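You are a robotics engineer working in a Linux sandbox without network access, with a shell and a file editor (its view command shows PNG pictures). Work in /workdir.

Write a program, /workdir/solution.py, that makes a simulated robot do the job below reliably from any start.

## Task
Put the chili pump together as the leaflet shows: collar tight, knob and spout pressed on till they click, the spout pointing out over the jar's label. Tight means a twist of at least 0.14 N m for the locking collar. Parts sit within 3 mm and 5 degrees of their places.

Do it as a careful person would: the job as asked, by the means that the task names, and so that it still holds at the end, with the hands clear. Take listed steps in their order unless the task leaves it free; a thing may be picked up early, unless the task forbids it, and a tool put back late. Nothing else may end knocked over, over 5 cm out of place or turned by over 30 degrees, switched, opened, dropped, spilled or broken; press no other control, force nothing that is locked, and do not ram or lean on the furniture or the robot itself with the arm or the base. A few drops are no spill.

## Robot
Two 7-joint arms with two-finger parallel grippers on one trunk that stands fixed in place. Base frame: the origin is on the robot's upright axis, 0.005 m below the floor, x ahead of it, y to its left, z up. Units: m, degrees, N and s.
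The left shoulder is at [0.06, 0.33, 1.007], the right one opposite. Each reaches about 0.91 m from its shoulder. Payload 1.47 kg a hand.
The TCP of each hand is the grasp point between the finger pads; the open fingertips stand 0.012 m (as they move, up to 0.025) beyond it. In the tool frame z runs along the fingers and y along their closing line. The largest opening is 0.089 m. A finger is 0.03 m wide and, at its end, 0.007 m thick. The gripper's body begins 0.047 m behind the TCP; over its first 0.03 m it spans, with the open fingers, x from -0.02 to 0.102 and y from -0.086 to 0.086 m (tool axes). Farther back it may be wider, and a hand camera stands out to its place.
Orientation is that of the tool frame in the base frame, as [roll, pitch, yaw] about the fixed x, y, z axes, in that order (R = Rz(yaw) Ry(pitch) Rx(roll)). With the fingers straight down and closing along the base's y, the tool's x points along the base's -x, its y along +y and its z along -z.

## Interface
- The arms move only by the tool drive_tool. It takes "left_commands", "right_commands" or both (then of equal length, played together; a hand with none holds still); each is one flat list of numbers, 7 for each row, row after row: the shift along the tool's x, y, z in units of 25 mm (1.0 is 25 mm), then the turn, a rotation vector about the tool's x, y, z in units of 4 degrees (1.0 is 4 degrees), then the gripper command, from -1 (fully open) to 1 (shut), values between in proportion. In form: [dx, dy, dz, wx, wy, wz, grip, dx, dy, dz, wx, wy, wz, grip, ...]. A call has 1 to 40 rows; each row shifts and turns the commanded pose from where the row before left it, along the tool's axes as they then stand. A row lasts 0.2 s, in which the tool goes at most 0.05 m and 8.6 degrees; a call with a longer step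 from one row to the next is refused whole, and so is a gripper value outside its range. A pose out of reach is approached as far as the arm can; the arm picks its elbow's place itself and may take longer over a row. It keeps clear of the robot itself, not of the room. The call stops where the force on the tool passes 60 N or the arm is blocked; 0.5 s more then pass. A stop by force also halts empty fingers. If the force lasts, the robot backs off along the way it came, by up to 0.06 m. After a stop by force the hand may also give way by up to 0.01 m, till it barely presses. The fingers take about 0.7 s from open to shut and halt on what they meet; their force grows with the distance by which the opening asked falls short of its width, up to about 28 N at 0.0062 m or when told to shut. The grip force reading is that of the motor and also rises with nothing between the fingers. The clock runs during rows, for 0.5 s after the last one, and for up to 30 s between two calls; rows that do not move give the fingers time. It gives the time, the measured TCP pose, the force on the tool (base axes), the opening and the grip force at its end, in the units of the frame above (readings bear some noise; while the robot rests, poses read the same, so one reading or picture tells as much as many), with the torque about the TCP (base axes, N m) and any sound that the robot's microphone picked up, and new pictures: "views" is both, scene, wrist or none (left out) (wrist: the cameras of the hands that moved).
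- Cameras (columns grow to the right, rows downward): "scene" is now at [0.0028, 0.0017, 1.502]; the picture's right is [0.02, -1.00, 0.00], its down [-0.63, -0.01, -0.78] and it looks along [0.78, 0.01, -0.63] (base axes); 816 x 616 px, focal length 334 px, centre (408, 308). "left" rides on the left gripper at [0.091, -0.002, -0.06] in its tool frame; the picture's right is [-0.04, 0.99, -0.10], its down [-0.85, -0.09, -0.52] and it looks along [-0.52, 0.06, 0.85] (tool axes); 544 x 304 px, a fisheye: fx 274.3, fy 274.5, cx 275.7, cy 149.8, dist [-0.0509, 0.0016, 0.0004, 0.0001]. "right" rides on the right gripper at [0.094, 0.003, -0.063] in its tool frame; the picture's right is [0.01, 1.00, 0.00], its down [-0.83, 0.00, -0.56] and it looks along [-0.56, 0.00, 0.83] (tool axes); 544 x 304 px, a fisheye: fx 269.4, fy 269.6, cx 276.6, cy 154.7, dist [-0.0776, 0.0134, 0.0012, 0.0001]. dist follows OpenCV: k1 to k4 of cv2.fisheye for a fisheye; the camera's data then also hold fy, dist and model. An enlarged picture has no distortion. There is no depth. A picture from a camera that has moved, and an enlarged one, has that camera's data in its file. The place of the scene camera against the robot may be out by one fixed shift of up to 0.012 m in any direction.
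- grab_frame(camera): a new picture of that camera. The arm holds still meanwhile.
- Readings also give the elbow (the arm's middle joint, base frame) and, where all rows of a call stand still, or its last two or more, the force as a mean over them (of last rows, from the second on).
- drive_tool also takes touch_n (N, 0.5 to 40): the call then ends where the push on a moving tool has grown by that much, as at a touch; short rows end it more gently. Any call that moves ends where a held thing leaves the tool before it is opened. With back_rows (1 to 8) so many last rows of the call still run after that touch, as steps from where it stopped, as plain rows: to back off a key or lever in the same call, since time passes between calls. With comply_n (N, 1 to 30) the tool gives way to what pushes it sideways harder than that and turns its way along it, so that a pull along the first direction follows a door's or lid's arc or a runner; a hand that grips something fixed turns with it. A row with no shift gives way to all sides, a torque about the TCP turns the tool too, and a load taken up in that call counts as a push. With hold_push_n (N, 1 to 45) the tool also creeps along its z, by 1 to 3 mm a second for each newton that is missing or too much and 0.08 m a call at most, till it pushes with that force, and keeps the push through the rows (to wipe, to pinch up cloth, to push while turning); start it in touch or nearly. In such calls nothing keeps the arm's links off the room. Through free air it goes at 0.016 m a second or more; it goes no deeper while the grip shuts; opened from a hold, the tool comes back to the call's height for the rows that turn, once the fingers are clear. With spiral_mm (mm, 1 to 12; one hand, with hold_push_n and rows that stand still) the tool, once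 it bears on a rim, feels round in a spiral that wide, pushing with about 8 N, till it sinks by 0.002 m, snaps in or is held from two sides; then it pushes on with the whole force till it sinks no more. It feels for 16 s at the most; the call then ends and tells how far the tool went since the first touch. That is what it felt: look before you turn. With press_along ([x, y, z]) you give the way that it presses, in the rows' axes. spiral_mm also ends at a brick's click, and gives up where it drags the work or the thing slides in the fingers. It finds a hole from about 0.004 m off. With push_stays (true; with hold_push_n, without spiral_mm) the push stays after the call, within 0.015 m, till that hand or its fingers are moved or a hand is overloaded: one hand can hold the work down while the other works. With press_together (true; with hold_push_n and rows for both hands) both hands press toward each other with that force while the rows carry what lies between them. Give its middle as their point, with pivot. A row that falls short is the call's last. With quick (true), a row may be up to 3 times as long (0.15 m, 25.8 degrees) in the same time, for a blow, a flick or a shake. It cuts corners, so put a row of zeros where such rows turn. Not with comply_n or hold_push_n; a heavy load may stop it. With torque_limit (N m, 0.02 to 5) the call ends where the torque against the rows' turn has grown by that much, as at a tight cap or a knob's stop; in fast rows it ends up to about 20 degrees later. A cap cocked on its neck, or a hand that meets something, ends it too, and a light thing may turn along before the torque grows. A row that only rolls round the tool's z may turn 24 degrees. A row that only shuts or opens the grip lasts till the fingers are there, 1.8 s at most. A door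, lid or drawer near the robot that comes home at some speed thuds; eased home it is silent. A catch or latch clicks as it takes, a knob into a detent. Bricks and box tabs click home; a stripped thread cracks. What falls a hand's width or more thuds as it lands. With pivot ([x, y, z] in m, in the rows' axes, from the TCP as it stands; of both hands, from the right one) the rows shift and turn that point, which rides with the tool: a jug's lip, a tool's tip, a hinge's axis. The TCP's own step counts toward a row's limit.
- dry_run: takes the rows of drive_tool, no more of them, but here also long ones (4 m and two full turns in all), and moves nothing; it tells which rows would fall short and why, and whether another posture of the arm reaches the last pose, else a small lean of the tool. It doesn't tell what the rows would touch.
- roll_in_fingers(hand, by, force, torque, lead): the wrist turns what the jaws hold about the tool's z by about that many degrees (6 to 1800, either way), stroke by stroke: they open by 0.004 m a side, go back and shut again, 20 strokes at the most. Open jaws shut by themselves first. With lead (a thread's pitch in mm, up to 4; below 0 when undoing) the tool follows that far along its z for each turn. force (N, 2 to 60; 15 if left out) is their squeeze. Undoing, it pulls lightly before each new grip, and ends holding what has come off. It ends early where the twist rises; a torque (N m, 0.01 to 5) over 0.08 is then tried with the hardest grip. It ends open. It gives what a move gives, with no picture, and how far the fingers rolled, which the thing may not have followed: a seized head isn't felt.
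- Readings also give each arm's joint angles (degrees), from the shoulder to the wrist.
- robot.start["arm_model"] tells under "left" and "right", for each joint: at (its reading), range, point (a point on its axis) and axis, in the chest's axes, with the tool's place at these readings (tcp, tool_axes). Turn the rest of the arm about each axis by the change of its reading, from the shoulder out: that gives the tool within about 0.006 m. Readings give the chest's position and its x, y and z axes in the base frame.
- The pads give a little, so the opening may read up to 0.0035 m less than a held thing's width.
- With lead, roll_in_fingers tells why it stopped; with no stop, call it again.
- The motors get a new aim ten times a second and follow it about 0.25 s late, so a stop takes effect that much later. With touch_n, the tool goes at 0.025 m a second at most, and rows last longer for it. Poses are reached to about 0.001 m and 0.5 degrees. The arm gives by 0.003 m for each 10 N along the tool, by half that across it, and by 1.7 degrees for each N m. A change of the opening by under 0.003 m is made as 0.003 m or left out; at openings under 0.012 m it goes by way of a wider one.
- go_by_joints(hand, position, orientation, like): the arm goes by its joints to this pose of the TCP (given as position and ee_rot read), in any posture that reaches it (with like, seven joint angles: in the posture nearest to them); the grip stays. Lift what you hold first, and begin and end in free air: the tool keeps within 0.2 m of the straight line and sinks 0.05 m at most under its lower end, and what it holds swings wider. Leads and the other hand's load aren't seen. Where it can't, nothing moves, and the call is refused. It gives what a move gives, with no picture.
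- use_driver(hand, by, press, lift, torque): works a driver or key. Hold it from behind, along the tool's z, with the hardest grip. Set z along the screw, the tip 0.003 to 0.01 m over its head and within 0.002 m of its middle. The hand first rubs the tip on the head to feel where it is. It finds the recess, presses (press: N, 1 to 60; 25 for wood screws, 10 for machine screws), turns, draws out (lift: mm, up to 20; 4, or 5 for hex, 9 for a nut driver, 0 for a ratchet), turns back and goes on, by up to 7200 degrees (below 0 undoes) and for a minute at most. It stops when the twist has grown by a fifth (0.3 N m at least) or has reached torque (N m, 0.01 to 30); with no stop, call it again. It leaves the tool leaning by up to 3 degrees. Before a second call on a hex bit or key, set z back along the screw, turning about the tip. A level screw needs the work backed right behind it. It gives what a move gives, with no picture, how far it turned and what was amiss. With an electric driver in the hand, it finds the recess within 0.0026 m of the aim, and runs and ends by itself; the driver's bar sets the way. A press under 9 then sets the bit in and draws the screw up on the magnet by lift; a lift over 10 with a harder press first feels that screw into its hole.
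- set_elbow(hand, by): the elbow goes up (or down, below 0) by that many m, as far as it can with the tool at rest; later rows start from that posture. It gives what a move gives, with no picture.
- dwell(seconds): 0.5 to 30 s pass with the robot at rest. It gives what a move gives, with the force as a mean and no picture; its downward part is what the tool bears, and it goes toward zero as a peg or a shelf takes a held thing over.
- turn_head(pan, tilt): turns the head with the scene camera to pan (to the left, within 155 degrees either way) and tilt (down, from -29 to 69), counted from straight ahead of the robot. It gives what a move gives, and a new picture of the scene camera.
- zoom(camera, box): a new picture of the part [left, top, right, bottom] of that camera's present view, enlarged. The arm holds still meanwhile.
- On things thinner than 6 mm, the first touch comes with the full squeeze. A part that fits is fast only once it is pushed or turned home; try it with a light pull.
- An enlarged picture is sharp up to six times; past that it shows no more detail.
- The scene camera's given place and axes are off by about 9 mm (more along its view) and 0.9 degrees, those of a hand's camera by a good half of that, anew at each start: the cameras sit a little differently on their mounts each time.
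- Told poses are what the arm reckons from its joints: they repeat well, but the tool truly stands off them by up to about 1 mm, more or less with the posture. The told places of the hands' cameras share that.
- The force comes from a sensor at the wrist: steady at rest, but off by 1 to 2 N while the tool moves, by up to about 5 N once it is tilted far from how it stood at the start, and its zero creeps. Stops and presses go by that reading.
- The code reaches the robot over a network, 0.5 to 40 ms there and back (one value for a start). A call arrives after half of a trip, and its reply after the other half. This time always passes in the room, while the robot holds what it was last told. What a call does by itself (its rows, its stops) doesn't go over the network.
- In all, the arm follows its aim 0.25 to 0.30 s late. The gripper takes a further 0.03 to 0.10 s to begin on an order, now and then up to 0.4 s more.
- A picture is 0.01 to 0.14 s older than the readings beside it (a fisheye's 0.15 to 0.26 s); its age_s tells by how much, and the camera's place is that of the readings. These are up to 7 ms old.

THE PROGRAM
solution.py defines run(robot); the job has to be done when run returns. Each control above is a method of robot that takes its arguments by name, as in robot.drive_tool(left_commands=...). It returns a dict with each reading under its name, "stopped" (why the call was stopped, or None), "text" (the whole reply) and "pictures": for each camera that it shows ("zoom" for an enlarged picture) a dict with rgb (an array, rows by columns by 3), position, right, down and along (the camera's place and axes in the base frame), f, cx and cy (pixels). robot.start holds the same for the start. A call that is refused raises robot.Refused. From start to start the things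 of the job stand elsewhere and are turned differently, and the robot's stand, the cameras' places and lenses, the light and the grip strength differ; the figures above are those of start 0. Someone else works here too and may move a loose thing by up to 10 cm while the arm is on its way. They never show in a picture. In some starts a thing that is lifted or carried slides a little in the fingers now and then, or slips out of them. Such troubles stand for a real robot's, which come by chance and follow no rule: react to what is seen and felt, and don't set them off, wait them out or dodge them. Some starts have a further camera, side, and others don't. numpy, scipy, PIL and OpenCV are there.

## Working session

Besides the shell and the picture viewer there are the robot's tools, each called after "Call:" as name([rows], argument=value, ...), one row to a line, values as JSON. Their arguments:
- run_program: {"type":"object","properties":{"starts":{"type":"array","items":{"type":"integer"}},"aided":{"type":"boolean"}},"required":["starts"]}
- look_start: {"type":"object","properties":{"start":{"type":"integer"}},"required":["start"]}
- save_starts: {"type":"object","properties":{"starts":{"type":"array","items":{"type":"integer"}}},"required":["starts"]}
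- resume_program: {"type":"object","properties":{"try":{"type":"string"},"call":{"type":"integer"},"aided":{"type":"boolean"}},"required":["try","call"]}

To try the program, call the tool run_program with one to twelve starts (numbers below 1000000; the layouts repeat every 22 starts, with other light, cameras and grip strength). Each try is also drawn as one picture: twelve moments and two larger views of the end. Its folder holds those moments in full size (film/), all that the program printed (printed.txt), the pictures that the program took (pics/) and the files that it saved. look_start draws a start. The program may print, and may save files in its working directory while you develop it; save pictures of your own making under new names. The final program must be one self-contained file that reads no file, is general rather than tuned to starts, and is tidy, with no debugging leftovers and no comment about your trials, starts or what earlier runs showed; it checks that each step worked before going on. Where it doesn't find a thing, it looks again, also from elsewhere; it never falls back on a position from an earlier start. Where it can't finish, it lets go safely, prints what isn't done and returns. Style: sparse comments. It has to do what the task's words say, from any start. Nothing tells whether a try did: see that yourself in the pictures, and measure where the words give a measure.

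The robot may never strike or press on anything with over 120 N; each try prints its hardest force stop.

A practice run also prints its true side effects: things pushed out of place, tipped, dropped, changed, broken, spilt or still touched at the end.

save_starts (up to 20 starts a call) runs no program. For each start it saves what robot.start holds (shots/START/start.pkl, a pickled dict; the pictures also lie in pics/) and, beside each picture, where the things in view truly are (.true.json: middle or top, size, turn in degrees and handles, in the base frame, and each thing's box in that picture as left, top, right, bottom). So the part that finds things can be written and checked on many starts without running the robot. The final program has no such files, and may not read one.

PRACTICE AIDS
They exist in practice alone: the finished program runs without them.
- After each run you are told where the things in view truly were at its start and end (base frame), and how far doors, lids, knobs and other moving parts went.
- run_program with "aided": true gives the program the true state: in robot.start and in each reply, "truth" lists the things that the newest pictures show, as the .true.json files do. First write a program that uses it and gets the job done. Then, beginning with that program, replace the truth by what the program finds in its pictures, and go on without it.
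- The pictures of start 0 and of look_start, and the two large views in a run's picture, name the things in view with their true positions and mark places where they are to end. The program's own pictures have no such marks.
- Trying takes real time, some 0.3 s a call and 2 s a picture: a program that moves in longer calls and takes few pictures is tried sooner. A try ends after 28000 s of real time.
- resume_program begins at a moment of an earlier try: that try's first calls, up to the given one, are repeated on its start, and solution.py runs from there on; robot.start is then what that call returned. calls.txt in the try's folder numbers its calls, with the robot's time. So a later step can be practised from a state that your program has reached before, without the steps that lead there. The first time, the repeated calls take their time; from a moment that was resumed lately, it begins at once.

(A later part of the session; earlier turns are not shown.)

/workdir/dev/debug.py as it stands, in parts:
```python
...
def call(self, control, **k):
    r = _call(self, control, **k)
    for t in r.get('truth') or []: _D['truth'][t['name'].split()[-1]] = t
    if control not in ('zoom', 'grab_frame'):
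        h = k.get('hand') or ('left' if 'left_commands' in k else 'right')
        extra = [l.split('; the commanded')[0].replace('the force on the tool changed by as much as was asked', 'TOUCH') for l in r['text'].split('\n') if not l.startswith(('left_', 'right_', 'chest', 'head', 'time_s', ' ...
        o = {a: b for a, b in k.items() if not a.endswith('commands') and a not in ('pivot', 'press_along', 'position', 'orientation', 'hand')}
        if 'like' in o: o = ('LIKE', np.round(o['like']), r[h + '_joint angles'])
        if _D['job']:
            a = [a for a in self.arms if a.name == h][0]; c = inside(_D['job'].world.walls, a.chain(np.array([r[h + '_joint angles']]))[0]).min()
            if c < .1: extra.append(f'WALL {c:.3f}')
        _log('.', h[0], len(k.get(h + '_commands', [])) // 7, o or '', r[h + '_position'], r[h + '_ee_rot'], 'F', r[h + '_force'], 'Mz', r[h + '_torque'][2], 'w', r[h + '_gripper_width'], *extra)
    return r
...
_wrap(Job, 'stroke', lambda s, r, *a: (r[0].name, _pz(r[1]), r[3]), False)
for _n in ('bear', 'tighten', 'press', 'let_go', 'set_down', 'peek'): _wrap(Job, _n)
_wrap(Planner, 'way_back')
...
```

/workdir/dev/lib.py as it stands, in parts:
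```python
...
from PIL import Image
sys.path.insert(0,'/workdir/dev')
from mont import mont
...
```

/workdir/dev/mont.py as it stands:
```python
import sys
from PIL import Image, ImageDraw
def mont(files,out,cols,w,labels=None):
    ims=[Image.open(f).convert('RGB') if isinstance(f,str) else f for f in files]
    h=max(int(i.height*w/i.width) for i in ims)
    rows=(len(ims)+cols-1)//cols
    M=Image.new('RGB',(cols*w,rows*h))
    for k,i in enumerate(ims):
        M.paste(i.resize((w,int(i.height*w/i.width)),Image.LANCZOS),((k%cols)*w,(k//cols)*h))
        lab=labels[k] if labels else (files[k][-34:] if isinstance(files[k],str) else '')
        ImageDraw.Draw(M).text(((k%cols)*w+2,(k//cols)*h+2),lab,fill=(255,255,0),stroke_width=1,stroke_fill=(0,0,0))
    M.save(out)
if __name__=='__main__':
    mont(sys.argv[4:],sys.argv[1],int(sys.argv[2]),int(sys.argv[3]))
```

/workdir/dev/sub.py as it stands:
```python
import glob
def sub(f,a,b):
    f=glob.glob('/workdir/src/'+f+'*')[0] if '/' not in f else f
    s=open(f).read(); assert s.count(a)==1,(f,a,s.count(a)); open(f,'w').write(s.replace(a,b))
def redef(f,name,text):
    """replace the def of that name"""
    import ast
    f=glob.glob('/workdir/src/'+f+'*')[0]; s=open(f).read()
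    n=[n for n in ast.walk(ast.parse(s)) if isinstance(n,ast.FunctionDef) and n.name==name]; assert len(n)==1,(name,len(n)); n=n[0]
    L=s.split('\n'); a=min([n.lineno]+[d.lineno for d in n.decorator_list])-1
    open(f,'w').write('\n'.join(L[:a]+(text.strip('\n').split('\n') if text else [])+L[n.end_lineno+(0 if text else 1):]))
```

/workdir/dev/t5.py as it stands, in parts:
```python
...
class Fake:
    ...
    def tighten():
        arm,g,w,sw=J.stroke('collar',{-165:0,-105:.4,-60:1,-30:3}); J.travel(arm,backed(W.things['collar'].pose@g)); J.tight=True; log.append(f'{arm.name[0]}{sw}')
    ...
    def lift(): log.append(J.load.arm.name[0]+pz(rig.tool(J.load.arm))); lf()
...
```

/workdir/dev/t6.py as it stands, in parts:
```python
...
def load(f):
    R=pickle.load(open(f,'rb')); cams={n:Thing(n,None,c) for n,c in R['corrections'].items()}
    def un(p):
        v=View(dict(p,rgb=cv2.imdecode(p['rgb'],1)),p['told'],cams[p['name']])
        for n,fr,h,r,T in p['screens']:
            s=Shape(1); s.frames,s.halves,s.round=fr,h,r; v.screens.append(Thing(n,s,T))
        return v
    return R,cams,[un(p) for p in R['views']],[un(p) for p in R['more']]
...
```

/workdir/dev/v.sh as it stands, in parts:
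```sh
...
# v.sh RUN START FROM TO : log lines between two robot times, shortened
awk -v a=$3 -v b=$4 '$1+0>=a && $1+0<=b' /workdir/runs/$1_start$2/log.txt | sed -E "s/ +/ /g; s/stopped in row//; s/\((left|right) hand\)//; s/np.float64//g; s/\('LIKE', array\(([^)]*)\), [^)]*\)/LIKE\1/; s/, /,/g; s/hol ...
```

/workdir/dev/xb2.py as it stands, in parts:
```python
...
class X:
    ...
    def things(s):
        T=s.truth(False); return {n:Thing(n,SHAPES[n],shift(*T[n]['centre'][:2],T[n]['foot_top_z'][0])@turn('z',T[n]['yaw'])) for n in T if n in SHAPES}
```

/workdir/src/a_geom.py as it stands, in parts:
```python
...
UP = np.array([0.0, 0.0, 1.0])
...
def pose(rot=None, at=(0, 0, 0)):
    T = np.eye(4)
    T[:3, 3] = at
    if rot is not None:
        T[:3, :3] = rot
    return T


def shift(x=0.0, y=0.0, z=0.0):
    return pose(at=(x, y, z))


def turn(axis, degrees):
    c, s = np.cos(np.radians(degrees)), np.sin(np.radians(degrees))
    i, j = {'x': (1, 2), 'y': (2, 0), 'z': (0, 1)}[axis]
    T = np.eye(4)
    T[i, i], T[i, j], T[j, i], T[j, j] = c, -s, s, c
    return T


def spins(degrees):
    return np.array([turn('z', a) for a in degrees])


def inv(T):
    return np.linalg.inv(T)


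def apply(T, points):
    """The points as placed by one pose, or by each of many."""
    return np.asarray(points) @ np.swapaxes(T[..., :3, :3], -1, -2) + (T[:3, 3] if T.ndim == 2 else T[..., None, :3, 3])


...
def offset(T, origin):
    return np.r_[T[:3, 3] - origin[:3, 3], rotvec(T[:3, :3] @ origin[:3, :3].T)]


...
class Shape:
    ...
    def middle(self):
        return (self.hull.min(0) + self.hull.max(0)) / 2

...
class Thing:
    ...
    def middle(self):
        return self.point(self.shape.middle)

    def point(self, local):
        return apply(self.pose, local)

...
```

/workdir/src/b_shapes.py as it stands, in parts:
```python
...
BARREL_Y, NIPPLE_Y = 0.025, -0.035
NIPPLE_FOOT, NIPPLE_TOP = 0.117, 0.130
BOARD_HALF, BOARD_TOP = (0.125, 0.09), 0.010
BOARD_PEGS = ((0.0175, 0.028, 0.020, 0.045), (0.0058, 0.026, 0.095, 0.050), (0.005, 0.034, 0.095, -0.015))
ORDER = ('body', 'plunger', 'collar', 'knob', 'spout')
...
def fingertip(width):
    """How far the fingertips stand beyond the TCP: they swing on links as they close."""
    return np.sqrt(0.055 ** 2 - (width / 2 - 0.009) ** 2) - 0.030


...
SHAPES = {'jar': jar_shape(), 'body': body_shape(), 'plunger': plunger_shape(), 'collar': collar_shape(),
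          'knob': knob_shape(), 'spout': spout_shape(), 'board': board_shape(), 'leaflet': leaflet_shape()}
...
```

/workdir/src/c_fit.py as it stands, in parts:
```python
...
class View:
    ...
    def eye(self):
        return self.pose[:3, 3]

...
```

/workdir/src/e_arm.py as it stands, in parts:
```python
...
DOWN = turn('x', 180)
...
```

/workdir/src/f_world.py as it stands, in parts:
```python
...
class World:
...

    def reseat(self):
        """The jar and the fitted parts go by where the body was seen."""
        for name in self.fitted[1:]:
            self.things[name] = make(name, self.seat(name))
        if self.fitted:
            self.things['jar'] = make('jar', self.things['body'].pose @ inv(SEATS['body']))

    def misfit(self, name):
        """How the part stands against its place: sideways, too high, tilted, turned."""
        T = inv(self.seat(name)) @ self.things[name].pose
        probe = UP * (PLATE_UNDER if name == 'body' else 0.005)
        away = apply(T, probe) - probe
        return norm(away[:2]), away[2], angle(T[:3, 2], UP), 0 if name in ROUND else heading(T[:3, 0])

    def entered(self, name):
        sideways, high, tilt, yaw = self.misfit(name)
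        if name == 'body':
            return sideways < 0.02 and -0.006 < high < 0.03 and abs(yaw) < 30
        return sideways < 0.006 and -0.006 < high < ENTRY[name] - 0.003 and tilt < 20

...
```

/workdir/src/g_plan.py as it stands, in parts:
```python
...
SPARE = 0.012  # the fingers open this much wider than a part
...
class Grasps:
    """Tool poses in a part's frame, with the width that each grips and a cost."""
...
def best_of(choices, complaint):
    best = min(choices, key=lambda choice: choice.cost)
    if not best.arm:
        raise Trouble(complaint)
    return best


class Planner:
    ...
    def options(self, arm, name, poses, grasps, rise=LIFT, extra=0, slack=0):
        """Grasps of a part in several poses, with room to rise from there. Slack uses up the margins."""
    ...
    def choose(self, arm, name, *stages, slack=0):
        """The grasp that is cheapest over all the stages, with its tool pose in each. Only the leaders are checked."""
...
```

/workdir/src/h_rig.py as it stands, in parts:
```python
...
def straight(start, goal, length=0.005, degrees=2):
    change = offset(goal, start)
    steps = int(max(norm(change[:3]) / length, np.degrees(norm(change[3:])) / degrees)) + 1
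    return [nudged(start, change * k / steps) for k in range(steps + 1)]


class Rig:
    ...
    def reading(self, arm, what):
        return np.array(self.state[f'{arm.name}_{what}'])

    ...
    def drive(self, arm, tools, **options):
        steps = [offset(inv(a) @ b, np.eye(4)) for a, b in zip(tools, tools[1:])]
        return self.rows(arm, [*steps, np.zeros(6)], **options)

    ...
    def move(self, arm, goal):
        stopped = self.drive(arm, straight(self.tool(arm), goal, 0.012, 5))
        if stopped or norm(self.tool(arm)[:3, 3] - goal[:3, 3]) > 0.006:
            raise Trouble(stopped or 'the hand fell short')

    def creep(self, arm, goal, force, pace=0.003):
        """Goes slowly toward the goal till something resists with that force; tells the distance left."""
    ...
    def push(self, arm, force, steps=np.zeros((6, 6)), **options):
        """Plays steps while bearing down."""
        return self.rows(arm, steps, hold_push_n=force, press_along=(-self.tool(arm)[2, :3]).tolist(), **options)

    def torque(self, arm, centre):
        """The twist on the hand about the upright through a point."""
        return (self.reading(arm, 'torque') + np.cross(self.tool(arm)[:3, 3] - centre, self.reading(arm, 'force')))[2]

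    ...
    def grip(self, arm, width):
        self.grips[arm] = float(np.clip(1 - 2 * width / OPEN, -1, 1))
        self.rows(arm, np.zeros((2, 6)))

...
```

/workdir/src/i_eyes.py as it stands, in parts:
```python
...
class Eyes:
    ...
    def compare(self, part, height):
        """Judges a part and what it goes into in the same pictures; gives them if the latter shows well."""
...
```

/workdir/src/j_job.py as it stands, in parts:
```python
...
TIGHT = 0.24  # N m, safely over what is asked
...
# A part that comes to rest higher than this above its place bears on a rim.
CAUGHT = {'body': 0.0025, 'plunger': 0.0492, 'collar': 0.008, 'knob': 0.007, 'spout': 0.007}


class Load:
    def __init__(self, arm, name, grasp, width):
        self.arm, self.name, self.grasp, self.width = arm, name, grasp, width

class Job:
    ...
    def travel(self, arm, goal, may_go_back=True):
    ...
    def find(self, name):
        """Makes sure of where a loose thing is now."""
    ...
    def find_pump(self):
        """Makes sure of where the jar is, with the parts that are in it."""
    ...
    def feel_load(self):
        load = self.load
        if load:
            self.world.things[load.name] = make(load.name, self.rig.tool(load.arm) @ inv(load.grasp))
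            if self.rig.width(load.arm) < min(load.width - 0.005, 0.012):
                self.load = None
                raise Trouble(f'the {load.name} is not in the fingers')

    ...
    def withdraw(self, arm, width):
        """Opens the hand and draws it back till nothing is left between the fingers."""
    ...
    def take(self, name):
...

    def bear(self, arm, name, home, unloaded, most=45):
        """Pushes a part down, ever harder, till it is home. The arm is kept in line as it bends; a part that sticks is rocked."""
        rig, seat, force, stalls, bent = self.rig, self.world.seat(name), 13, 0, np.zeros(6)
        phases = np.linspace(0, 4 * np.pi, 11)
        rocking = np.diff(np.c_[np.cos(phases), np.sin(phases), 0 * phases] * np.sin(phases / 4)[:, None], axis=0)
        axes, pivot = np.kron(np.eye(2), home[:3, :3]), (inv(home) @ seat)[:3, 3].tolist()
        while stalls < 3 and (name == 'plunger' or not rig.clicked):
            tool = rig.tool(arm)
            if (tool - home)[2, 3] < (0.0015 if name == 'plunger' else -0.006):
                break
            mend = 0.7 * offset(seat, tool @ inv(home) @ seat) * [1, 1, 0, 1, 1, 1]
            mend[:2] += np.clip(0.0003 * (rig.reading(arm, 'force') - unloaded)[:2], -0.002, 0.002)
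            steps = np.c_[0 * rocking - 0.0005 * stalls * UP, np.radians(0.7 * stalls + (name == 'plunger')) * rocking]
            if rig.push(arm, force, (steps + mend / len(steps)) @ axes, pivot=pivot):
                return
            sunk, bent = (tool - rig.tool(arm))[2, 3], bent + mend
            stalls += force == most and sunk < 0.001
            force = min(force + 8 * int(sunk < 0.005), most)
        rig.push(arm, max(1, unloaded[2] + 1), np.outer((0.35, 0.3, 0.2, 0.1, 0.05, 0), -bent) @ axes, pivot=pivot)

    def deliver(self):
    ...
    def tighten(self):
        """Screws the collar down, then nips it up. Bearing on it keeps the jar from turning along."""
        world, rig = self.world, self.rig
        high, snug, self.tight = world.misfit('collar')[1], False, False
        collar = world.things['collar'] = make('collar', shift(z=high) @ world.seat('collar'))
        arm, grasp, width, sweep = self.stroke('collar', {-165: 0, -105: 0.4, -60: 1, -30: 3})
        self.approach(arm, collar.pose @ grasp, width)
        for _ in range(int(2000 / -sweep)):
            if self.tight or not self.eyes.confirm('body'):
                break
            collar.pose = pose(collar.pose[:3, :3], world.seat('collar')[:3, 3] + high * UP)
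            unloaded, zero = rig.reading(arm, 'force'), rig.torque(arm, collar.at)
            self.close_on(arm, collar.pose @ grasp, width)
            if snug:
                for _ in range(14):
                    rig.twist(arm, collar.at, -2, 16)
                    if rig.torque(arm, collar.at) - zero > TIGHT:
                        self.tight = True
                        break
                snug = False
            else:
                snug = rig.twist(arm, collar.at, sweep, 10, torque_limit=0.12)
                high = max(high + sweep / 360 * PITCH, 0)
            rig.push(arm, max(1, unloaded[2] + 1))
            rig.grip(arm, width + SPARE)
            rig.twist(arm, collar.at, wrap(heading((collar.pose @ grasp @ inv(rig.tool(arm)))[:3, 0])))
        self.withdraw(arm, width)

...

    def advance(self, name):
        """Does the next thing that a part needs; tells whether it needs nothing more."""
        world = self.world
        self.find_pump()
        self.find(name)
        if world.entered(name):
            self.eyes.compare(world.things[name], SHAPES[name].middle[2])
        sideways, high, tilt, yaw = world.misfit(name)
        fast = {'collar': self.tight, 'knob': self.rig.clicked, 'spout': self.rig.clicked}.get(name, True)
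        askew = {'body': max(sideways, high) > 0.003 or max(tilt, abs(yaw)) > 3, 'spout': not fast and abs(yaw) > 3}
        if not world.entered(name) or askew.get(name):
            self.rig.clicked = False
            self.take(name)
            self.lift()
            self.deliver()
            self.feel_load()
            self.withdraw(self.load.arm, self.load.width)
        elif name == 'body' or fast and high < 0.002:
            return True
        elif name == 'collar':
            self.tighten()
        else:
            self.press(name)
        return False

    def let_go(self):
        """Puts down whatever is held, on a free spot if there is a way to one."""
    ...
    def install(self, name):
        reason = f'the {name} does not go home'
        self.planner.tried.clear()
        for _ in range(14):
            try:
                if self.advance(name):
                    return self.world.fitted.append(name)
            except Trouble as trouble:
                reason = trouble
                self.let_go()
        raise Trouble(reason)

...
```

```bash
cd /workdir; grep -n "def gripper" -A32 src/e_arm.py; for s in 30 24 52 49 102 104 105 106 107 101; do echo "== $s"; grep -E "snap|click" runs/038_start$s/log.txt | sed -E "s/ +/ /g; s/, /,/g; s/hold_push_n/hp/; s/'//g" | cut -c1-190; done
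```

```text
35:def gripper(millimetres):
36-    return Gripper(millimetres / 1000)
37-
38-
39-class Arm:
40-    """What an arm can reach with its elbow up, reckoned from the robot's own model of it."""
41-
42-    def __init__(self, name, start):
43-        model = start['arm_model'][name]
44-        chest = pose(np.transpose(start['chest axes']), start['chest position'])
45-        points, axes = np.array(model['point']), unit(model['axis'])
46-        along = unit(model['tcp'] - points[6])
47-        self.name, self.shoulder = name, apply(chest, points[1])
48-        self.chest, self.points, self.axes = chest, points, axes
49-        self.angles, self.ranges = np.array(model['at']), np.array(model['range'])
50-        self.twists = [shift(*p) @ np.pad(np.cross(np.eye(3), a), (0, 1)) @ shift(*-p) for p, a in zip(points, axes)]
51-        self.tcp = pose(np.transpose(model['tool_axes']), model['tcp'])
52-        self.upper, self.fore = norm(points[3] - points[1]), norm(points[4] - points[3])
53-        self.length, self.crank = (model['tcp'] - points[4]) @ along, norm(np.cross(points[6] - points[4], along))
54-        self.kink = np.arcsin(norm(np.cross(axes[4], unit(points[4] - points[3]))))
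55-        self.roll_sign = np.sign(axes[6] @ along)
56-        side = np.sign(self.shoulder[1])
57-        self.rest = shift(*self.shoulder + REST) @ turn('z', side * 140) @ DOWN
58-
59-    def posture(self, tools):
60-        """For tool poses: elbow, wrist, stretch (1 is straight), and the last three joints' angles."""
61-        along = tools[..., :3, 2]
62-        hub = tools[..., :3, 3] - self.length * along - self.shoulder
63-        forearm = unit(hub) - 0.4 * UP
64-        for _ in range(4):
65-            outward = unit(forearm - along * (forearm * along).sum(-1, keepdims=True))
66-            wrist = hub - self.crank * outward
67-            span, line, level = norm(wrist)[..., None], unit(wrist), unit(np.cross(UP, wrist))
== 30
 408.5 . l 10 {hp: 37} [0.5369,0.3871,1.0083] [179.9,-0.7,0.1] F [-2.3,0.4,36.9] Mz 0.0 w 0.0 heard: snap
 463.1 . l 10 {hp: 13} [0.4993,0.4368,0.9028] [177.4,49.6,-165.9] F [-3.0,-1.3,12.2] Mz -0.02 w 0.022 heard: snap
== 24
 413.4 . l 10 {hp: 21} [0.7015,0.1833,1.0105] [179.7,-7.8,-0.1] F [-3.8,0.6,21.4] Mz 0.01 w 0.0 heard: snap
1039.1 . l 10 {hp: 37} [0.6594,0.128,0.9642] [-179.9,-0.6,-30.0] F [-4.7,0.8,36.8] Mz 0.05 w 0.0 heard: snap
== 52
 422.7 . l 10 {hp: 13} [0.5414,0.3857,1.0091] [-179.9,-0.2,-0.1] F [-1.8,-0.2,12.8] Mz -0.01 w 0.0 heard: snap
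 521.3 . l 10 {hp: 29} [0.5188,0.4548,0.9636] [179.7,-1.1,30.0] F [-0.9,1.1,28.5] Mz -0.02 w 0.0 heard: snap
== 49
 565.4 . l 10 {hp: 21} [0.6592,0.2705,1.0083] [-180.0,-0.5,0.2] F [-1.3,0.5,20.5] Mz 0.0 w 0.0 heard: snap
 723.6 . r 10 {hp: 21} [0.6269,0.2164,0.8972] [-178.0,-70.9,-14.1] F [-1.0,0.2,20.3] Mz -0.08 w 0.022 heard: snap
== 102
 442.7 . l 10 {hp: 21} [0.7349,0.1657,1.0092] [179.8,-14.7,0.3] F [-2.4,0.6,20.7] Mz -0.01 w 0.0 heard: snap
 598.1 . l 10 {hp: 29} [0.7648,0.2246,0.8959] [179.2,71.1,146.7] F [-1.9,0.2,28.9] Mz 0.11 w 0.0221 heard: snap
== 104
 518.3 . l 10 {hp: 21} [0.6354,0.1359,1.0053] [-179.8,-0.6,-30.4] F [-1.7,1.5,20.6] Mz 0.01 w 0.0 heard: snap
 825.2 . r 10 {hp: 21} [0.6828,0.0897,0.8923] [178.2,69.8,-107.7] F [-3.1,-3.3,20.4] Mz 0.08 w 0.0216 heard: snap
== 105
 497.5 . l 10 {hp: 29} [0.6379,0.3332,1.0001] [-179.8,-0.7,0.1] F [-3.5,1.0,29.0] Mz 0.03 w 0.0 heard: snap
 791.3 . l 10 {hp: 45} [0.709,0.332,0.9553] [-179.8,0.0,0.3] F [-3.6,0.0,4.0] Mz 0.05 w 0.0 heard: snap stopped in row 10 (left hand): the arm was blocked
== 106
 720.4 . l 10 {hp: 37} [0.6741,0.1915,1.0006] [179.9,-0.6,0.0] F [-2.8,0.8,36.7] Mz -0.01 w 0.0 heard: snap
1041.0 . l 10 {hp: 29} [0.7376,0.2128,0.8963] [179.3,49.6,81.4] F [-2.4,2.0,28.1] Mz 0.01 w 0.0218 heard: snap
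== 107
 565.2 . l 7 [0.7074,0.1692,1.0489] [179.8,-7.5,-0.3] F [-0.5,-0.5,0.0] Mz 0.02 w 0.0 heard: snap
 825.7 . l 10 {hp: 21} [0.7393,0.1075,0.9638] [-179.8,-15.3,-29.9] F [-1.3,-0.7,21.8] Mz 0.04 w 0.0 heard: snap
== 101
 472.1 . l 10 {hp: 37} [0.5951,0.0369,0.9982] [-179.9,-0.8,-29.8] F [-1.7,1.0,37.1] Mz 0.0 w 0.0 heard: snap
```

```bash
cd /workdir; cat > /tmp/e.py <<'EOF'
import sys; sys.path.insert(0,'/workdir/dev')
from sub import *
sub('j_', """CAUGHT = {'body': 0.0025, 'plunger': 0.0492, 'collar': 0.008, 'knob': 0.007, 'spout': 0.007}
""", """CAUGHT = {'body': 0.0025, 'plunger': 0.0492, 'collar': 0.008, 'knob': 0.007, 'spout': 0.007}
# Where a part is pressed, and how far off their middle tilted fingertips touch it.
CROWNS = {'plunger': ((0, 0, 0.1), 0), 'knob': ((0, 0, 0.023), 0.013), 'spout': ((0, -0.011, 0.061), 0.010)}
STIRRING = np.diff([np.sin(a / 4) * np.array([np.cos(a), np.sin(a), 0]) for a in np.linspace(0, 4 * np.pi, 11)], axis=0)
EASING = (0.35, 0.3, 0.2, 0.1, 0.05, 0)
""")
redef('j_', 'bear', '''
    def bear(self, arm, name, home, unloaded, most=45):
        """Pushes a part down, ever harder, till it is home. The arm is kept in line as it bends; a part that sticks is rocked."""
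        rig, seat, force, stalls, bent = self.rig, self.world.seat(name), 13, 0, np.zeros(6)
        axes, pivot = np.kron(np.eye(2), home[:3, :3]), (inv(home) @ seat)[:3, 3].tolist()
        while stalls < 3 and (name == 'plunger' or not rig.clicked):
            tool = rig.tool(arm)
            if (tool - home)[2, 3] < (0.0015 if name == 'plunger' else -0.006):
                break
            mend = 0.7 * offset(seat, tool @ inv(home) @ seat) * [1, 1, 0, 1, 1, 1]
            mend[:2] += np.clip(0.0003 * (rig.reading(arm, 'force') - unloaded)[:2], -0.002, 0.002)
            steps = np.c_[0 * STIRRING - 0.0005 * stalls * UP, np.radians(0.7 * stalls + (name == 'plunger')) * STIRRING]
            stopped = rig.push(arm, force, (steps + mend / len(steps)) @ axes, pivot=pivot)
            if stopped and 'blocked' not in stopped:
                return
            sunk, bent = (tool - rig.tool(arm))[2, 3], (bent + mend) * (not stopped)
            stalls += force == most and sunk < 0.001
            force = min(force + 8 * int(sunk < 0.005), most)
        rig.push(arm, max(1, unloaded[2] + 1), np.outer(EASING, -bent) @ axes, pivot=pivot)
''')
redef('j_', 'press', '''
    def snap(self, arm, name, home, unloaded, zero):
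        """Presses ever harder till the part clicks. The push is kept aimed at its socket, or it would jam there."""
        rig, socket = self.rig, self.world.socket(name)
        lever, per_newton, bent = CROWNS[name][0][2] - SOCKET, np.zeros(3), 0
        for count, force in enumerate((8, 16, 24, 31, 36, 39, 39, 45, 45, 45)):
            error = (home - rig.tool(arm))[:3, 3]
            if rig.clicked or error[2] > 0.008:
                break
            mend = force * per_newton - bent + error * [0.7, 0.7, 0]
            steps = (0.00025 * count * STIRRING + mend / len(STIRRING)) @ home[:3, :3]
            stopped = rig.push(arm, force, np.pad(steps, ((0, 2), (0, 3))))
            bent = force * per_newton * (not stopped)
            if not stopped:
                aside = np.cross(rig.moment(arm, socket) - zero, UP) / lever / max(force, 16)
                per_newton = np.clip(per_newton + 0.0004 * np.clip(aside, -0.3, 0.3), -0.0003, 0.0003)
        rig.push(arm, max(1, unloaded[2] + 1), np.outer(EASING, np.r_[-bent * np.ones(3) @ home[:3, :3], 0, 0, 0]))

    def press(self, name):
        """Presses a part home with the shut fingertips."""
        world, rig, planner = self.world, self.rig, self.planner
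        (crown, edge), part = CROWNS[name], world.things[name]
        pokes = Grasps([(spin @ turn('y', tilt) @ DOWN @ shift(-edge * np.sign(tilt), 0, -fingertip(0)), -SPARE, abs(tilt) / 15)
                        for tilt in range(-28, 29, 7) for spin in spins(range(0, 360, 30)) if tilt or name != 'knob'])
        top = pose(at=part.point(crown))
        best = best_of([planner.choose(arm, name, planner.options(arm, name, top[None], pokes, 0.025)) for arm in rig.arms],
                       f'no hand can press the {name}')
        arm, poke = best.arm, inv(top) @ best.tools[0]
        rig.grip(arm, 0)
        self.travel(arm, shift(z=0.025) @ top @ poke)
        if self.eyes.compare(part, crown[2]):
            top, unloaded, zero = part.point(crown), rig.reading(arm, 'force'), rig.moment(arm, world.socket(name))
            rig.move(arm, shift(*top + 0.008 * UP) @ poke)
            rig.creep(arm, shift(*top - 0.01 * UP) @ poke, 4)
            home = shift(*apply(world.seat(name), crown) - top) @ rig.tool(arm)
            if name == 'plunger':
                self.bear(arm, name, home, unloaded)
            else:
                self.snap(arm, name, home, unloaded, zero)
            rig.drive(arm, straight(rig.tool(arm), shift(z=0.04) @ rig.tool(arm), 0.008))
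''')
sub('j_', "lever, per_newton, bent = CROWNS[name][0][2] - SOCKET, np.zeros(3), 0", "lever, per_newton, bent = CROWNS[name][0][2] - SOCKET, np.zeros(3), np.zeros(3)")
sub('j_', "-bent * np.ones(3) @ home", "-bent @ home")
sub('j_', "rig.reading(arm, 'force'), rig.torque(arm, collar.at)", "rig.reading(arm, 'force'), rig.moment(arm, collar.at)")
sub('j_', "if rig.torque(arm, collar.at) - zero > TIGHT:", "if (rig.moment(arm, collar.at) - zero)[2] > TIGHT:")
redef('h_', 'torque', '''
    def moment(self, arm, centre):
        """The torque on the hand about a point."""
        return self.reading(arm, 'torque') + np.cross(self.tool(arm)[:3, 3] - centre, self.reading(arm, 'force'))
''')
sub('f_', """    def reseat(self):""", """    def socket(self, name):
        return apply(self.seat(name), SOCKET * UP)

    def reseat(self):""")
sub('b_', """NIPPLE_FOOT, NIPPLE_TOP = 0.117, 0.130
""", """NIPPLE_FOOT, NIPPLE_TOP = 0.117, 0.130
SOCKET = 0.006  # half the depth of the knob's and the spout's
""")
redef('j_', 'advance', '''
    def advance(self, name):
        """Does the next thing that a part needs; tells whether it needs nothing more."""
        world = self.world
        self.find_pump()
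        if name in ('knob', 'spout') and self.rig.clicked:
            return True
        self.find(name)
        if world.entered(name):
            self.eyes.compare(world.things[name], SHAPES[name].middle[2])
        sideways, high, tilt, yaw = world.misfit(name)
        askew = {'body': max(sideways, high) > 0.003 or max(tilt, abs(yaw)) > 3, 'spout': abs(yaw) > 3}
        if not world.entered(name) or askew.get(name):
            self.take(name)
            self.lift()
            self.deliver()
            self.feel_load()
            self.withdraw(self.load.arm, self.load.width)
        elif name == 'body' or high < 0.002 and (name == 'plunger' or name == 'collar' and self.tight):
            return True
        elif name == 'collar':
            self.tighten()
        else:
            self.press(name)
        return False
''')
sub('j_', """        self.planner.tried.clear()
        for _ in range(14):
            try:
                if self.advance(name):
                    return self.world.fitted.append(name)
""", """        self.planner.tried.clear()
        self.rig.clicked = False
        for _ in range(14):
            try:
                if self.advance(name):
                    self.world.fitted.append(name)
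                    return self.world.reseat()
""")
sub('/workdir/dev/debug.py', "for _n in ('bear', ", "for _n in ('bear', 'snap', ")
sub('/workdir/dev/debug.py', "'Mz', r[h + '_torque'][2]", "'M', r[h + '_torque']")
EOF
python /tmp/e.py; grep -n "def apply" -A8 src/a_geom.py; grep -n "def point" -A4 src/a_geom.py; grep -n "^DOWN" src/a_geom.py; cat dev/lib.py dev/replay.py dev/t5.py
```

```text
51:def apply(T, points):
52-    """The points as placed by one pose, or by each of many."""
53-    return np.asarray(points) @ np.swapaxes(T[..., :3, :3], -1, -2) + (T[:3, 3] if T.ndim == 2 else T[..., None, :3, 3])
54-
55-
56-def norm(v):
57-    return np.sqrt(np.sum(np.square(v), axis=-1))
58-
59-
229:    def points(self):
230-        return self.skin(0.003 + self.radius / 8)
231-
232-
233-class Thing:
--
248:    def point(self, local):
249-        return apply(self.pose, local)
250-
251-    def stiffness(self):
252-        hinge = shift(*self.at) if self.hinge is None else self.hinge
import os; os.environ["OMP_NUM_THREADS"]=os.environ["OPENBLAS_NUM_THREADS"]="1"
import glob,pickle,json,sys,os
for f in sorted(glob.glob('/workdir/src/*.py')): exec(compile(open(f).read(),f,'exec'))
from PIL import Image
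sys.path.insert(0,'/workdir/dev')
from mont import mont
np.set_printoptions(precision=4,suppress=True,linewidth=170)
def campose(c):
    U,_,V=np.linalg.svd(np.array([c['right'],c['down'],c['along']]).T); return pose(U@V,c['position'])
def loadlog(d):
    L=pickle.load(open(d+'/log.pkl','rb'))
    for c in L: c['rgb']=cv2.imdecode(c['rgb'],1)
    return L
def draw(view,things,others=(),k=1):
    im=cv2.resize(view.rgb,None,fx=k,fy=k,interpolation=cv2.INTER_CUBIC)
    for t in things:
        _,_,px,n,_=view.trace(t,[*things,*others])
        for p in px: cv2.circle(im,tuple(int(v) for v in np.round(((p+.5)*k-.5)*16)),16,(0,255,0),-1,cv2.LINE_AA,4)
    return Image.fromarray(im)
def rundir(s): return glob.glob(f'/workdir/runs/00[345]_start{s}')[0]
def picview(f,doubt=(0,)*6):
    c=json.load(open(f.replace('.png','.json'))); c['rgb']=np.array(Image.open(f).convert('RGB'))
    return View(c,Thing('cam',None,campose(c),doubt))
def truth(s):
    T={t['name'].split()[-1]:t for f in glob.glob(f'/workdir/shots/{s}/pics/*.true.json') for t in json.load(open(f))['things']}
    if s: T.update({t['name'].split()[-1]:t for t in json.load(open(rundir(s)+'/truth.json'))})
    return T
def grid(ims,cols,f='/workdir/view/a.png',w=None):
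    ims=[im if isinstance(im,Image.Image) else Image.fromarray(im) for im in ims]
    if w: ims=[im.resize((w,int(im.size[1]*w/im.size[0])),Image.LANCZOS) for im in ims]
    a,b=max(i.size[0] for i in ims),max(i.size[1] for i in ims)
    W=Image.new('RGB',(a*cols,b*((len(ims)+cols-1)//cols)))
    for i,im in enumerate(ims): W.paste(im,(a*(i%cols),b*(i//cols)))
    W.save(f)
from lib import *
import time
class Replay:
    class Refused(Exception): pass
    def __init__(s,k):
        s.R=R=pickle.load(open(f'/workdir/rec/{k}.pkl','rb')); s.start=dict(R['state'],pictures=R['lenses'])
        s.pics=sorted([(n,dict(p,rgb=cv2.imdecode(p['rgb'],1))) for n,p in R['pics']],key=lambda x:x[1]['f']); s.n=0
    def grab_frame(s,camera): return dict(text='',pictures={camera:[p for n,p in s.pics if n=='scene'][0]})
    def zoom(s,camera,box):
        L=s.R['lenses'][camera]; l,t,r,b=box; s.n+=1
        c=(np.array([(l,t),(r,t),(r,b),(l,b)],float)-[L['cx'],L['cy']])/[L['f'],L.get('fy',L['f'])]
        if 'dist' in L: c=cv2.fisheye.undistortPoints(c[None],np.eye(3),np.array(L['dist'],float))[0]; size=np.array([544,544])
        else: size=np.array([816,616])
        f=(size/np.ptp(c,axis=0)).min(); cc=size/2-f*(c.min(0)+c.max(0))/2; out=np.zeros((size[1],size[0],3),np.uint8)
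        for n,p in s.pics:
            if n!=camera: continue
            k=f/p['f']; im=cv2.GaussianBlur(p['rgb'],(0,0),.35/k) if k<.7 else p['rgb']
            M=np.array([[k,0,cc[0]-.5-k*(p['cx']-.5)],[0,k,cc[1]-.5-k*(p['cy']-.5)]])
            w=cv2.warpAffine(im,M,tuple(map(int,size)),flags=cv2.INTER_CUBIC,borderMode=cv2.BORDER_REPLICATE); m=cv2.warpAffine((im.max(2)>0).astype(np.uint8),M,tuple(map(int,size)),flags=0)>0
            out[m]=w[m]; last=p
        return dict(text='',pictures={'zoom':dict(last,rgb=out,f=f,cx=cc[0],cy=cc[1])})
def job(k):
    r=Replay(k); J=Job(r); J.rig.mounts=r.R['mounts']; J.rig.corrections=dict(r.R['corrections']); J.world.things['board']=make('board',r.R['board']); J.T=r.R['truth']; J.r=r
    J.peek=lambda p:None; J.watch=lambda p:None
    return J
# kinematic dry run of the whole job on recorded worlds
from t2 import *
class Fake:
    class Refused(Exception): pass
    def __init__(s,k):
        s.start=pickle.load(open(f'/workdir/shots/{k}/start.pkl','rb')); s.arms={a.name:a for a in getarms(k)}
        s.q={n:np.array(s.start[n+'_joint angles'],float) for n in s.arms}; s.T={n:a.chain(s.q[n][None])[2][0] for n,a in s.arms.items()}; s.w={n:OPEN for n in s.arms}; s.hold=0; s.log=[]
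    def rep(s):
        r=dict(text='',stopped=None)
        for n,a in s.arms.items():
            T=a.chain(s.q[n][None])[2][0]; r.update({n+'_position':T[:3,3],n+'_ee_rot':Rotation.from_matrix(T[:3,:3]).as_euler('xyz',True),n+'_joint angles':s.q[n],n+'_gripper_width':s.w[n]})
        return r
    def go_by_joints(s,hand,like,**k): s.q[hand]=np.array(like); s.T[hand]=s.arms[hand].chain(s.q[hand][None])[2][0]; return s.rep()
    def drive_tool(s,**k):
        n='left' if 'left_commands' in k else 'right'; a=s.arms[n]; worst=0
        for r in np.reshape(k[n+'_commands'],(-1,7)):
            G=s.T[n]@pose(rotation(np.radians(r[3:6]*4)),r[:3]*.025)
            for T in straight(s.T[n],G,.01,3)[1:]:
                for i in range(25):
                    q=a.follow(s.q[n][None],T)[0]; s.q[n]=np.clip(q,*a.ranges.T)
                    if (q==s.q[n]).all(): break
            s.T[n]=G; s.w[n]=max((1-r[6])/2*OPEN,s.hold); worst=max(worst,norm(offset(G,a.chain(s.q[n][None])[2][0])*[1,1,1,.1,.1,.1]))
        if worst>.004: s.log.append(f'LAG{worst*1000:.0f}')
        return s.rep()
def one(a):
    k,flip=a; R=Fake(k); J=Job(R); W=J.world; W0=world(k); t0=time.time(); log=R.log; rig=J.rig
    for arm in rig.arms: J.parked.discard(arm); J.park(arm)
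    W.things,W.table,W.walls=W0.things,W0.table,W0.walls; rng=np.random.default_rng(k+100*SEED)
    if SEED:
        for n in ('jar',*PARTS):
            for _ in range(50):
                t=W.things[n]; u=make(n,shift(*rng.uniform(-.07,.07,2))@shift(*t.middle)@turn('z',rng.uniform(-1,1)*(25 if n=='jar' else 180))@shift(*-t.middle)@t.pose); p=u.point(u.shape.points); pb=W.past_board(p[p[:,2]<p[:,2].min()+.012])
                u.pose=shift(z=W.level+BOARD_TOP*(pb<0).any()-p[:,2].min())@u.pose; p=u.point(u.shape.points)
                if ((pb<0).all() or (pb>0).all()) and min(o.distance(p).min() for o in W.besides(n))>-.0005 and min(o.distance(p).min() for o in W.besides(n,'board'))>.01 and inside(W.table,p).min()>.01: W.things[n]=u; break
    J.watch((W.things['jar'].middle+W.things['board'].middle)/2+.04*UP)
    J.find=lambda n:0; J.find_pump=lambda:0; J.eyes.confirm=lambda n:True; J.eyes.compare=lambda *a:[1]; J.look_at_load=J.feel_load
    co=J.close_on
    def close_on(arm,tool,w): R.hold=w; co(arm,tool,w)
    J.close_on=close_on
    def align(h): J.feel_load(); return W.seat(J.load.name)@J.load.grasp
    def sink(home): rig.move(J.load.arm,home); rig.clicked=J.load.name=='spout'; log.append('>'+pz(home)); return True
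    def bear(*a): rig.clicked=True
    def set_down(tool):
        L=J.load; n=L.name; J.travel(L.arm,shift(z=LIFT)@tool); rig.move(L.arm,tool); T=tool@inv(L.grasp); log.append(str(T[:2,3].round(2)))
        a=np.degrees(np.arctan2(-T[2,0],T[2,2])); d=(99*np.sign(a) if n=='spout' else round(a/90)*90)-a
        if abs(d)>30: log.append('TOP')
        L.grasp=inv(shift(*apply(T,SHAPES[n].middle)[:2],W.level+BOARD_TOP*(W.past_board(apply(T,SHAPES[n].middle)[None])[0]<0))@resting(SHAPES[n],pose(T[:3,:3])@turn('y',d)))@rig.tool(L.arm); return True
    def tighten():
        arm,g,w,sw=J.stroke('collar',{-165:0,-105:.4,-60:1,-30:3}); J.travel(arm,backed(W.things['collar'].pose@g)); J.tight=True; log.append(f'{arm.name[0]}{sw}')
    J.align,J.sink,J.bear,J.set_down,J.tighten=align,sink,bear,set_down,tighten; adv=J.advance; lf=J.lift
    def lift(): log.append(J.load.arm.name[0]+pz(rig.tool(J.load.arm))); lf()
    def advance(n):
        try: R.hold=0; return adv(n)
        except Trouble as e: log.append('!'+str(e)[:22].upper()); assert sum(l[0]=='!' for l in log)<4; raise
    J.advance,J.lift=advance,lift
    for n in ORDER:
        if n in PARTS:
            log.append('|'+n[:2])
            if flip: t=W.things[n]; sp=W.free_spots(n)[0]; sp=sp[norm(sp-t.middle).argmin()]; t.pose=shift(*sp)@resting(t.shape,turn('z',rng.uniform(0,360))@turn('y',flip))
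            try: J.install(n); continue
            except (Trouble,AssertionError): log.append('FAIL'); break
        W.things[n].pose=W.seat(n); W.fitted.append(n)
    else:
        try: J.park(*rig.arms)
        except Trouble: log.append('NOPARK')
    return f'{k:2} '+' '.join(log)+f' {time.time()-t0:.0f}s'
if __name__=='__main__':
  PARTS=os.environ.get('P',' '.join(ORDER)).split(); SEED=int(os.environ.get('S',0))
  for n in PARTS: grasps_of(n)
  import multiprocessing as mp
  with mp.Pool(2) as P:
    for o in P.imap(one,[(k,int(os.environ.get('F',0))) for k in [int(a) for a in sys.argv[1:]] or [k for k in range(22) if os.path.exists(f'../rec/w{k}.pkl')]]): print(o,flush=True)
```

```bash
cd /workdir; ls runs/038_start105 | grep -v -E "^[dwy][0-9]{3}"; for s in 24 52 105 107 30 49 102 106; do echo $s; grep -E "advance -> \('spout'" runs/038_start$s/log.txt | tail -3 | cut -c1-120; grep "check -> spout" runs/038_start$s/log.txt | tail -2 | sed -E 's/.*(lean.*)/\1/'; grep "check -> body" runs/038_start$s/log.txt | tail -1 | sed -E 's/.*(lean.*)/\1/'; done
```

```text
calls.txt
film
film.png
log.txt
pics
printed.txt
solution.py
24
1015.7  advance -> ('spout', False, array([ 0.0032, -0.0051,  0.5511, -0.4253])) 3.1s
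1042.6  advance -> ('spout', False, array([ 0.0004,  0.0021,  4.3929, -1.806 ])) 1.3s
1042.6  advance -> ('spout', True, array([0.0004, 0.0002, 0.3355, 2.176 ])) 1.0s
lean 5.1@-127 x@-41.4 err [-0.8 -0.5 -1.1] true yaw -41.0 tilt 5 d118 0.2s
lean 0.0@-130 x@-37.5 err [ 0.7 -0.3 -1. ] true yaw -37.0 tilt 0 d120 0.2s
lean 0.0@-3 x@-39.7 err [ 0.8 -0.4 -0.5] true yaw -40.0 tilt 0 d121 0.2s
52
 494.0  advance -> ('spout', False, array([ 0.0012, -0.0001,  0.2412, -0.2846])) 7.0s
 524.8  advance -> ('spout', False, array([0.0006, 0.0015, 5.2324, 1.8969])) 1.4s
 524.8  advance -> ('spout', True, array([ 0.0007, -0.0003,  0.5562,  1.1229])) 1.0s
lean 4.8@105 x@-160.4 err [ 0.3 -0.6 -2. ] true yaw -160.0 tilt 5 d063 0.1s
lean 0.0@-76 x@-161.5 err [ 0.2  0.7 -1.9] true yaw -162.0 tilt 0 d065 0.2s
lean 0.0@21 x@-162.5 err [ 1.4 -0.8 -1.3] true yaw -163.0 tilt 0 d066 0.2s
105
 770.4  advance -> ('spout', False, array([ 0.0002,  0.0019,  5.6464, -0.7536])) 1.3s
 793.3  advance -> ('spout', False, array([ 0.0003,  0.0018,  5.6274, -0.345 ])) 1.4s
 793.3  advance -> ('spout', True, array([ 0.0002,  0.0001,  0.6566, -1.4195])) 1.0s
lean 5.2@4 x@88.8 err [-0.6 -0.   0.9] true yaw 89.0 tilt 5 d087 0.2s
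lean 0.0@-121 x@87.7 err [-0.5  0.1  0.4] true yaw 88.0 tilt 0 d089 0.2s
lean 0.0@64 x@89.2 err [-0.3  1.2  1.7] true yaw 89.0 tilt 0 d090 0.2s
107
 699.8  advance -> ('spout', False, array([  0.4681,  -0.0841, 169.1922,  64.984 ])) 26.5s
 829.5  advance -> ('spout', False, array([ 0.0002,  0.002 ,  5.252 , -1.5052])) 1.4s
 829.5  advance -> ('spout', True, array([ 0.0001,  0.0001,  0.5529, -1.1909])) 1.0s
lean 4.9@-53 x@23.8 err [-0.  -0.3 -0.9] true yaw 24.0 tilt 5 d087 0.2s
lean 0.0@-102 x@24.7 err [ 1.1  0.9 -0.6] true yaw 24.0 tilt 0 d089 0.2s
lean 0.0@-16 x@25.8 err [ 0.5 -0.8  0.7] true yaw 26.0 tilt 0 d090 0.2s
30
 467.6  advance -> ('spout', False, array([ 0.0007,  0.0002,  0.0468, -0.2208])) 6.9s
 467.6  advance -> ('spout', True, array([ 0.0006,  0.    ,  0.0996, -0.4749])) 0.9s
lean 98.8@90 x@98.2 err [ 0.5 -1.4 -0.9] true yaw 98.0 tilt 99 d057 0.1s
lean 0.0@28 x@-163.4 err [ 1.  -0.4 -1.5] true yaw -164.0 tilt 0 d062 0.1s
lean 0.0@133 x@-162.4 err [ 1.2  0.9 -1.8] true yaw -163.0 tilt 0 d063 0.2s
49
 638.5  advance -> ('spout', False, array([  0.5691,  -0.0853, 164.4064,  97.0139])) 23.0s
 728.3  advance -> ('spout', False, array([ 0.0022, -0.0007,  0.5021,  0.2174])) 7.3s
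 728.3  advance -> ('spout', True, array([ 0.0002, -0.0003,  0.1856, -1.0034])) 1.1s
lean 99.1@-103 x@69.3 err [-0.2  1.5  0.4] true yaw 68.0 tilt 99 d071 0.1s
lean 0.0@131 x@-12.0 err [-0.1 -0.1 -1.2] true yaw -12.0 tilt 0 d077 0.2s
lean 0.0@115 x@-10.7 err [1.2 1.4 2.5] true yaw -11.0 tilt 0 d078 0.2s
102
 516.3  advance -> ('spout', False, array([  0.2723,  -0.1153,  98.8767, -52.3367])) 22.8s
 602.8  advance -> ('spout', False, array([ 0.0008, -0.0009,  0.4727,  0.1168])) 6.1s
 602.8  advance -> ('spout', True, array([0.0005, 0.0002, 0.4909, 0.7652])) 0.9s
lean 98.9@90 x@97.6 err [-0.8 -0.8 -0.6] true yaw 98.0 tilt 99 d069 0.1s
lean 0.0@154 x@143.1 err [-0.2  0.1 -1.7] true yaw 143.0 tilt 0 d074 0.1s
lean 0.0@-10 x@142.2 err [-0.4  1.3 -1.8] true yaw 142.0 tilt 0 d075 0.2s
106
 997.9  advance -> ('spout', False, array([  0.1468,  -0.1292, 100.9835,  52.8283])) 8.5s
1046.4  advance -> ('spout', False, array([ 0.001 , -0.0007,  0.1786, -0.1037])) 5.3s
1046.4  advance -> ('spout', True, array([ 0.0005,  0.0004,  0.3646, -0.2346])) 1.0s
lean 98.8@118 x@143.7 err [-0.7  0.5  3. ] true yaw 126.0 tilt 99 d102 0.1s
lean 0.0@-21 x@85.0 err [-0.6 -2.3  7. ] true yaw 85.0 tilt 0 d107 0.2s
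lean 0.0@42 x@85.1 err [ 0.7 -2.   7.3] true yaw 85.0 tilt 0 d108 0.2s
```

```bash
cd /workdir; sed -n 1,34p src/e_arm.py; python dev/mont.py view/a.png 1 1500 runs/038_start105/d087_spout.jpg runs/038_start52/d063_spout.jpg
```

```text
# ---------------------------------------------------------------- arms

OPEN = 0.089
ARM_RADIUS = 0.09
REST = np.array([0.28, 0, 0.14])  # where an idle hand waits, from its shoulder
DOWN = turn('x', 180)


class Gripper:
    """The gripper at one opening. Its housing is to keep more distance from things than its fingers."""

    def __init__(self, width):
        self.shape, half, tip = Shape(1), width / 2, fingertip(width)
        for s in (-1, 1):
            self.shape.block((-0.015, 0.015), (s * half, s * (half + 0.007)), (tip - 0.045, tip))
            self.shape.block((-0.009, 0.009), (s * half, s * (half + 0.014)), (tip - 0.045, tip - 0.009))
        fingers = self.shape.skin(0.0076)
        for s in (-1, 1):
            self.shape.block((-0.017, 0.017), (s * (half + 0.004), s * (half + 0.028)), (-0.05, tip - 0.042))
        self.shape.block((-0.012, 0.012), (-half - 0.042, half + 0.042), (-0.085, -0.045))
        self.shape.block((-0.024, 0.024), (-0.055, 0.055), (-0.08, -0.047))
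        self.shape.block((-0.06, 0.038), (-0.052, 0.052), (-0.15, -0.078))
        self.shape.rod((0, 0, -0.15), (0, 0, -0.29), 0.046, False)
        self.screen = copy.copy(self.shape)
        self.shape.block((0.078, 0.114), (-0.022, 0.022), (-0.088, -0.048))
        self.shape.rod((0.095, 0, -0.085), (0.04, 0, -0.135), 0.015, False)
        housing = self.shape.skin(0.022)
        self.points = np.vstack([fingers, housing[housing[:, 2] < tip - 0.0455]])
        self.corners = self.shape.skin(0.15)


@functools.lru_cache(None)
```

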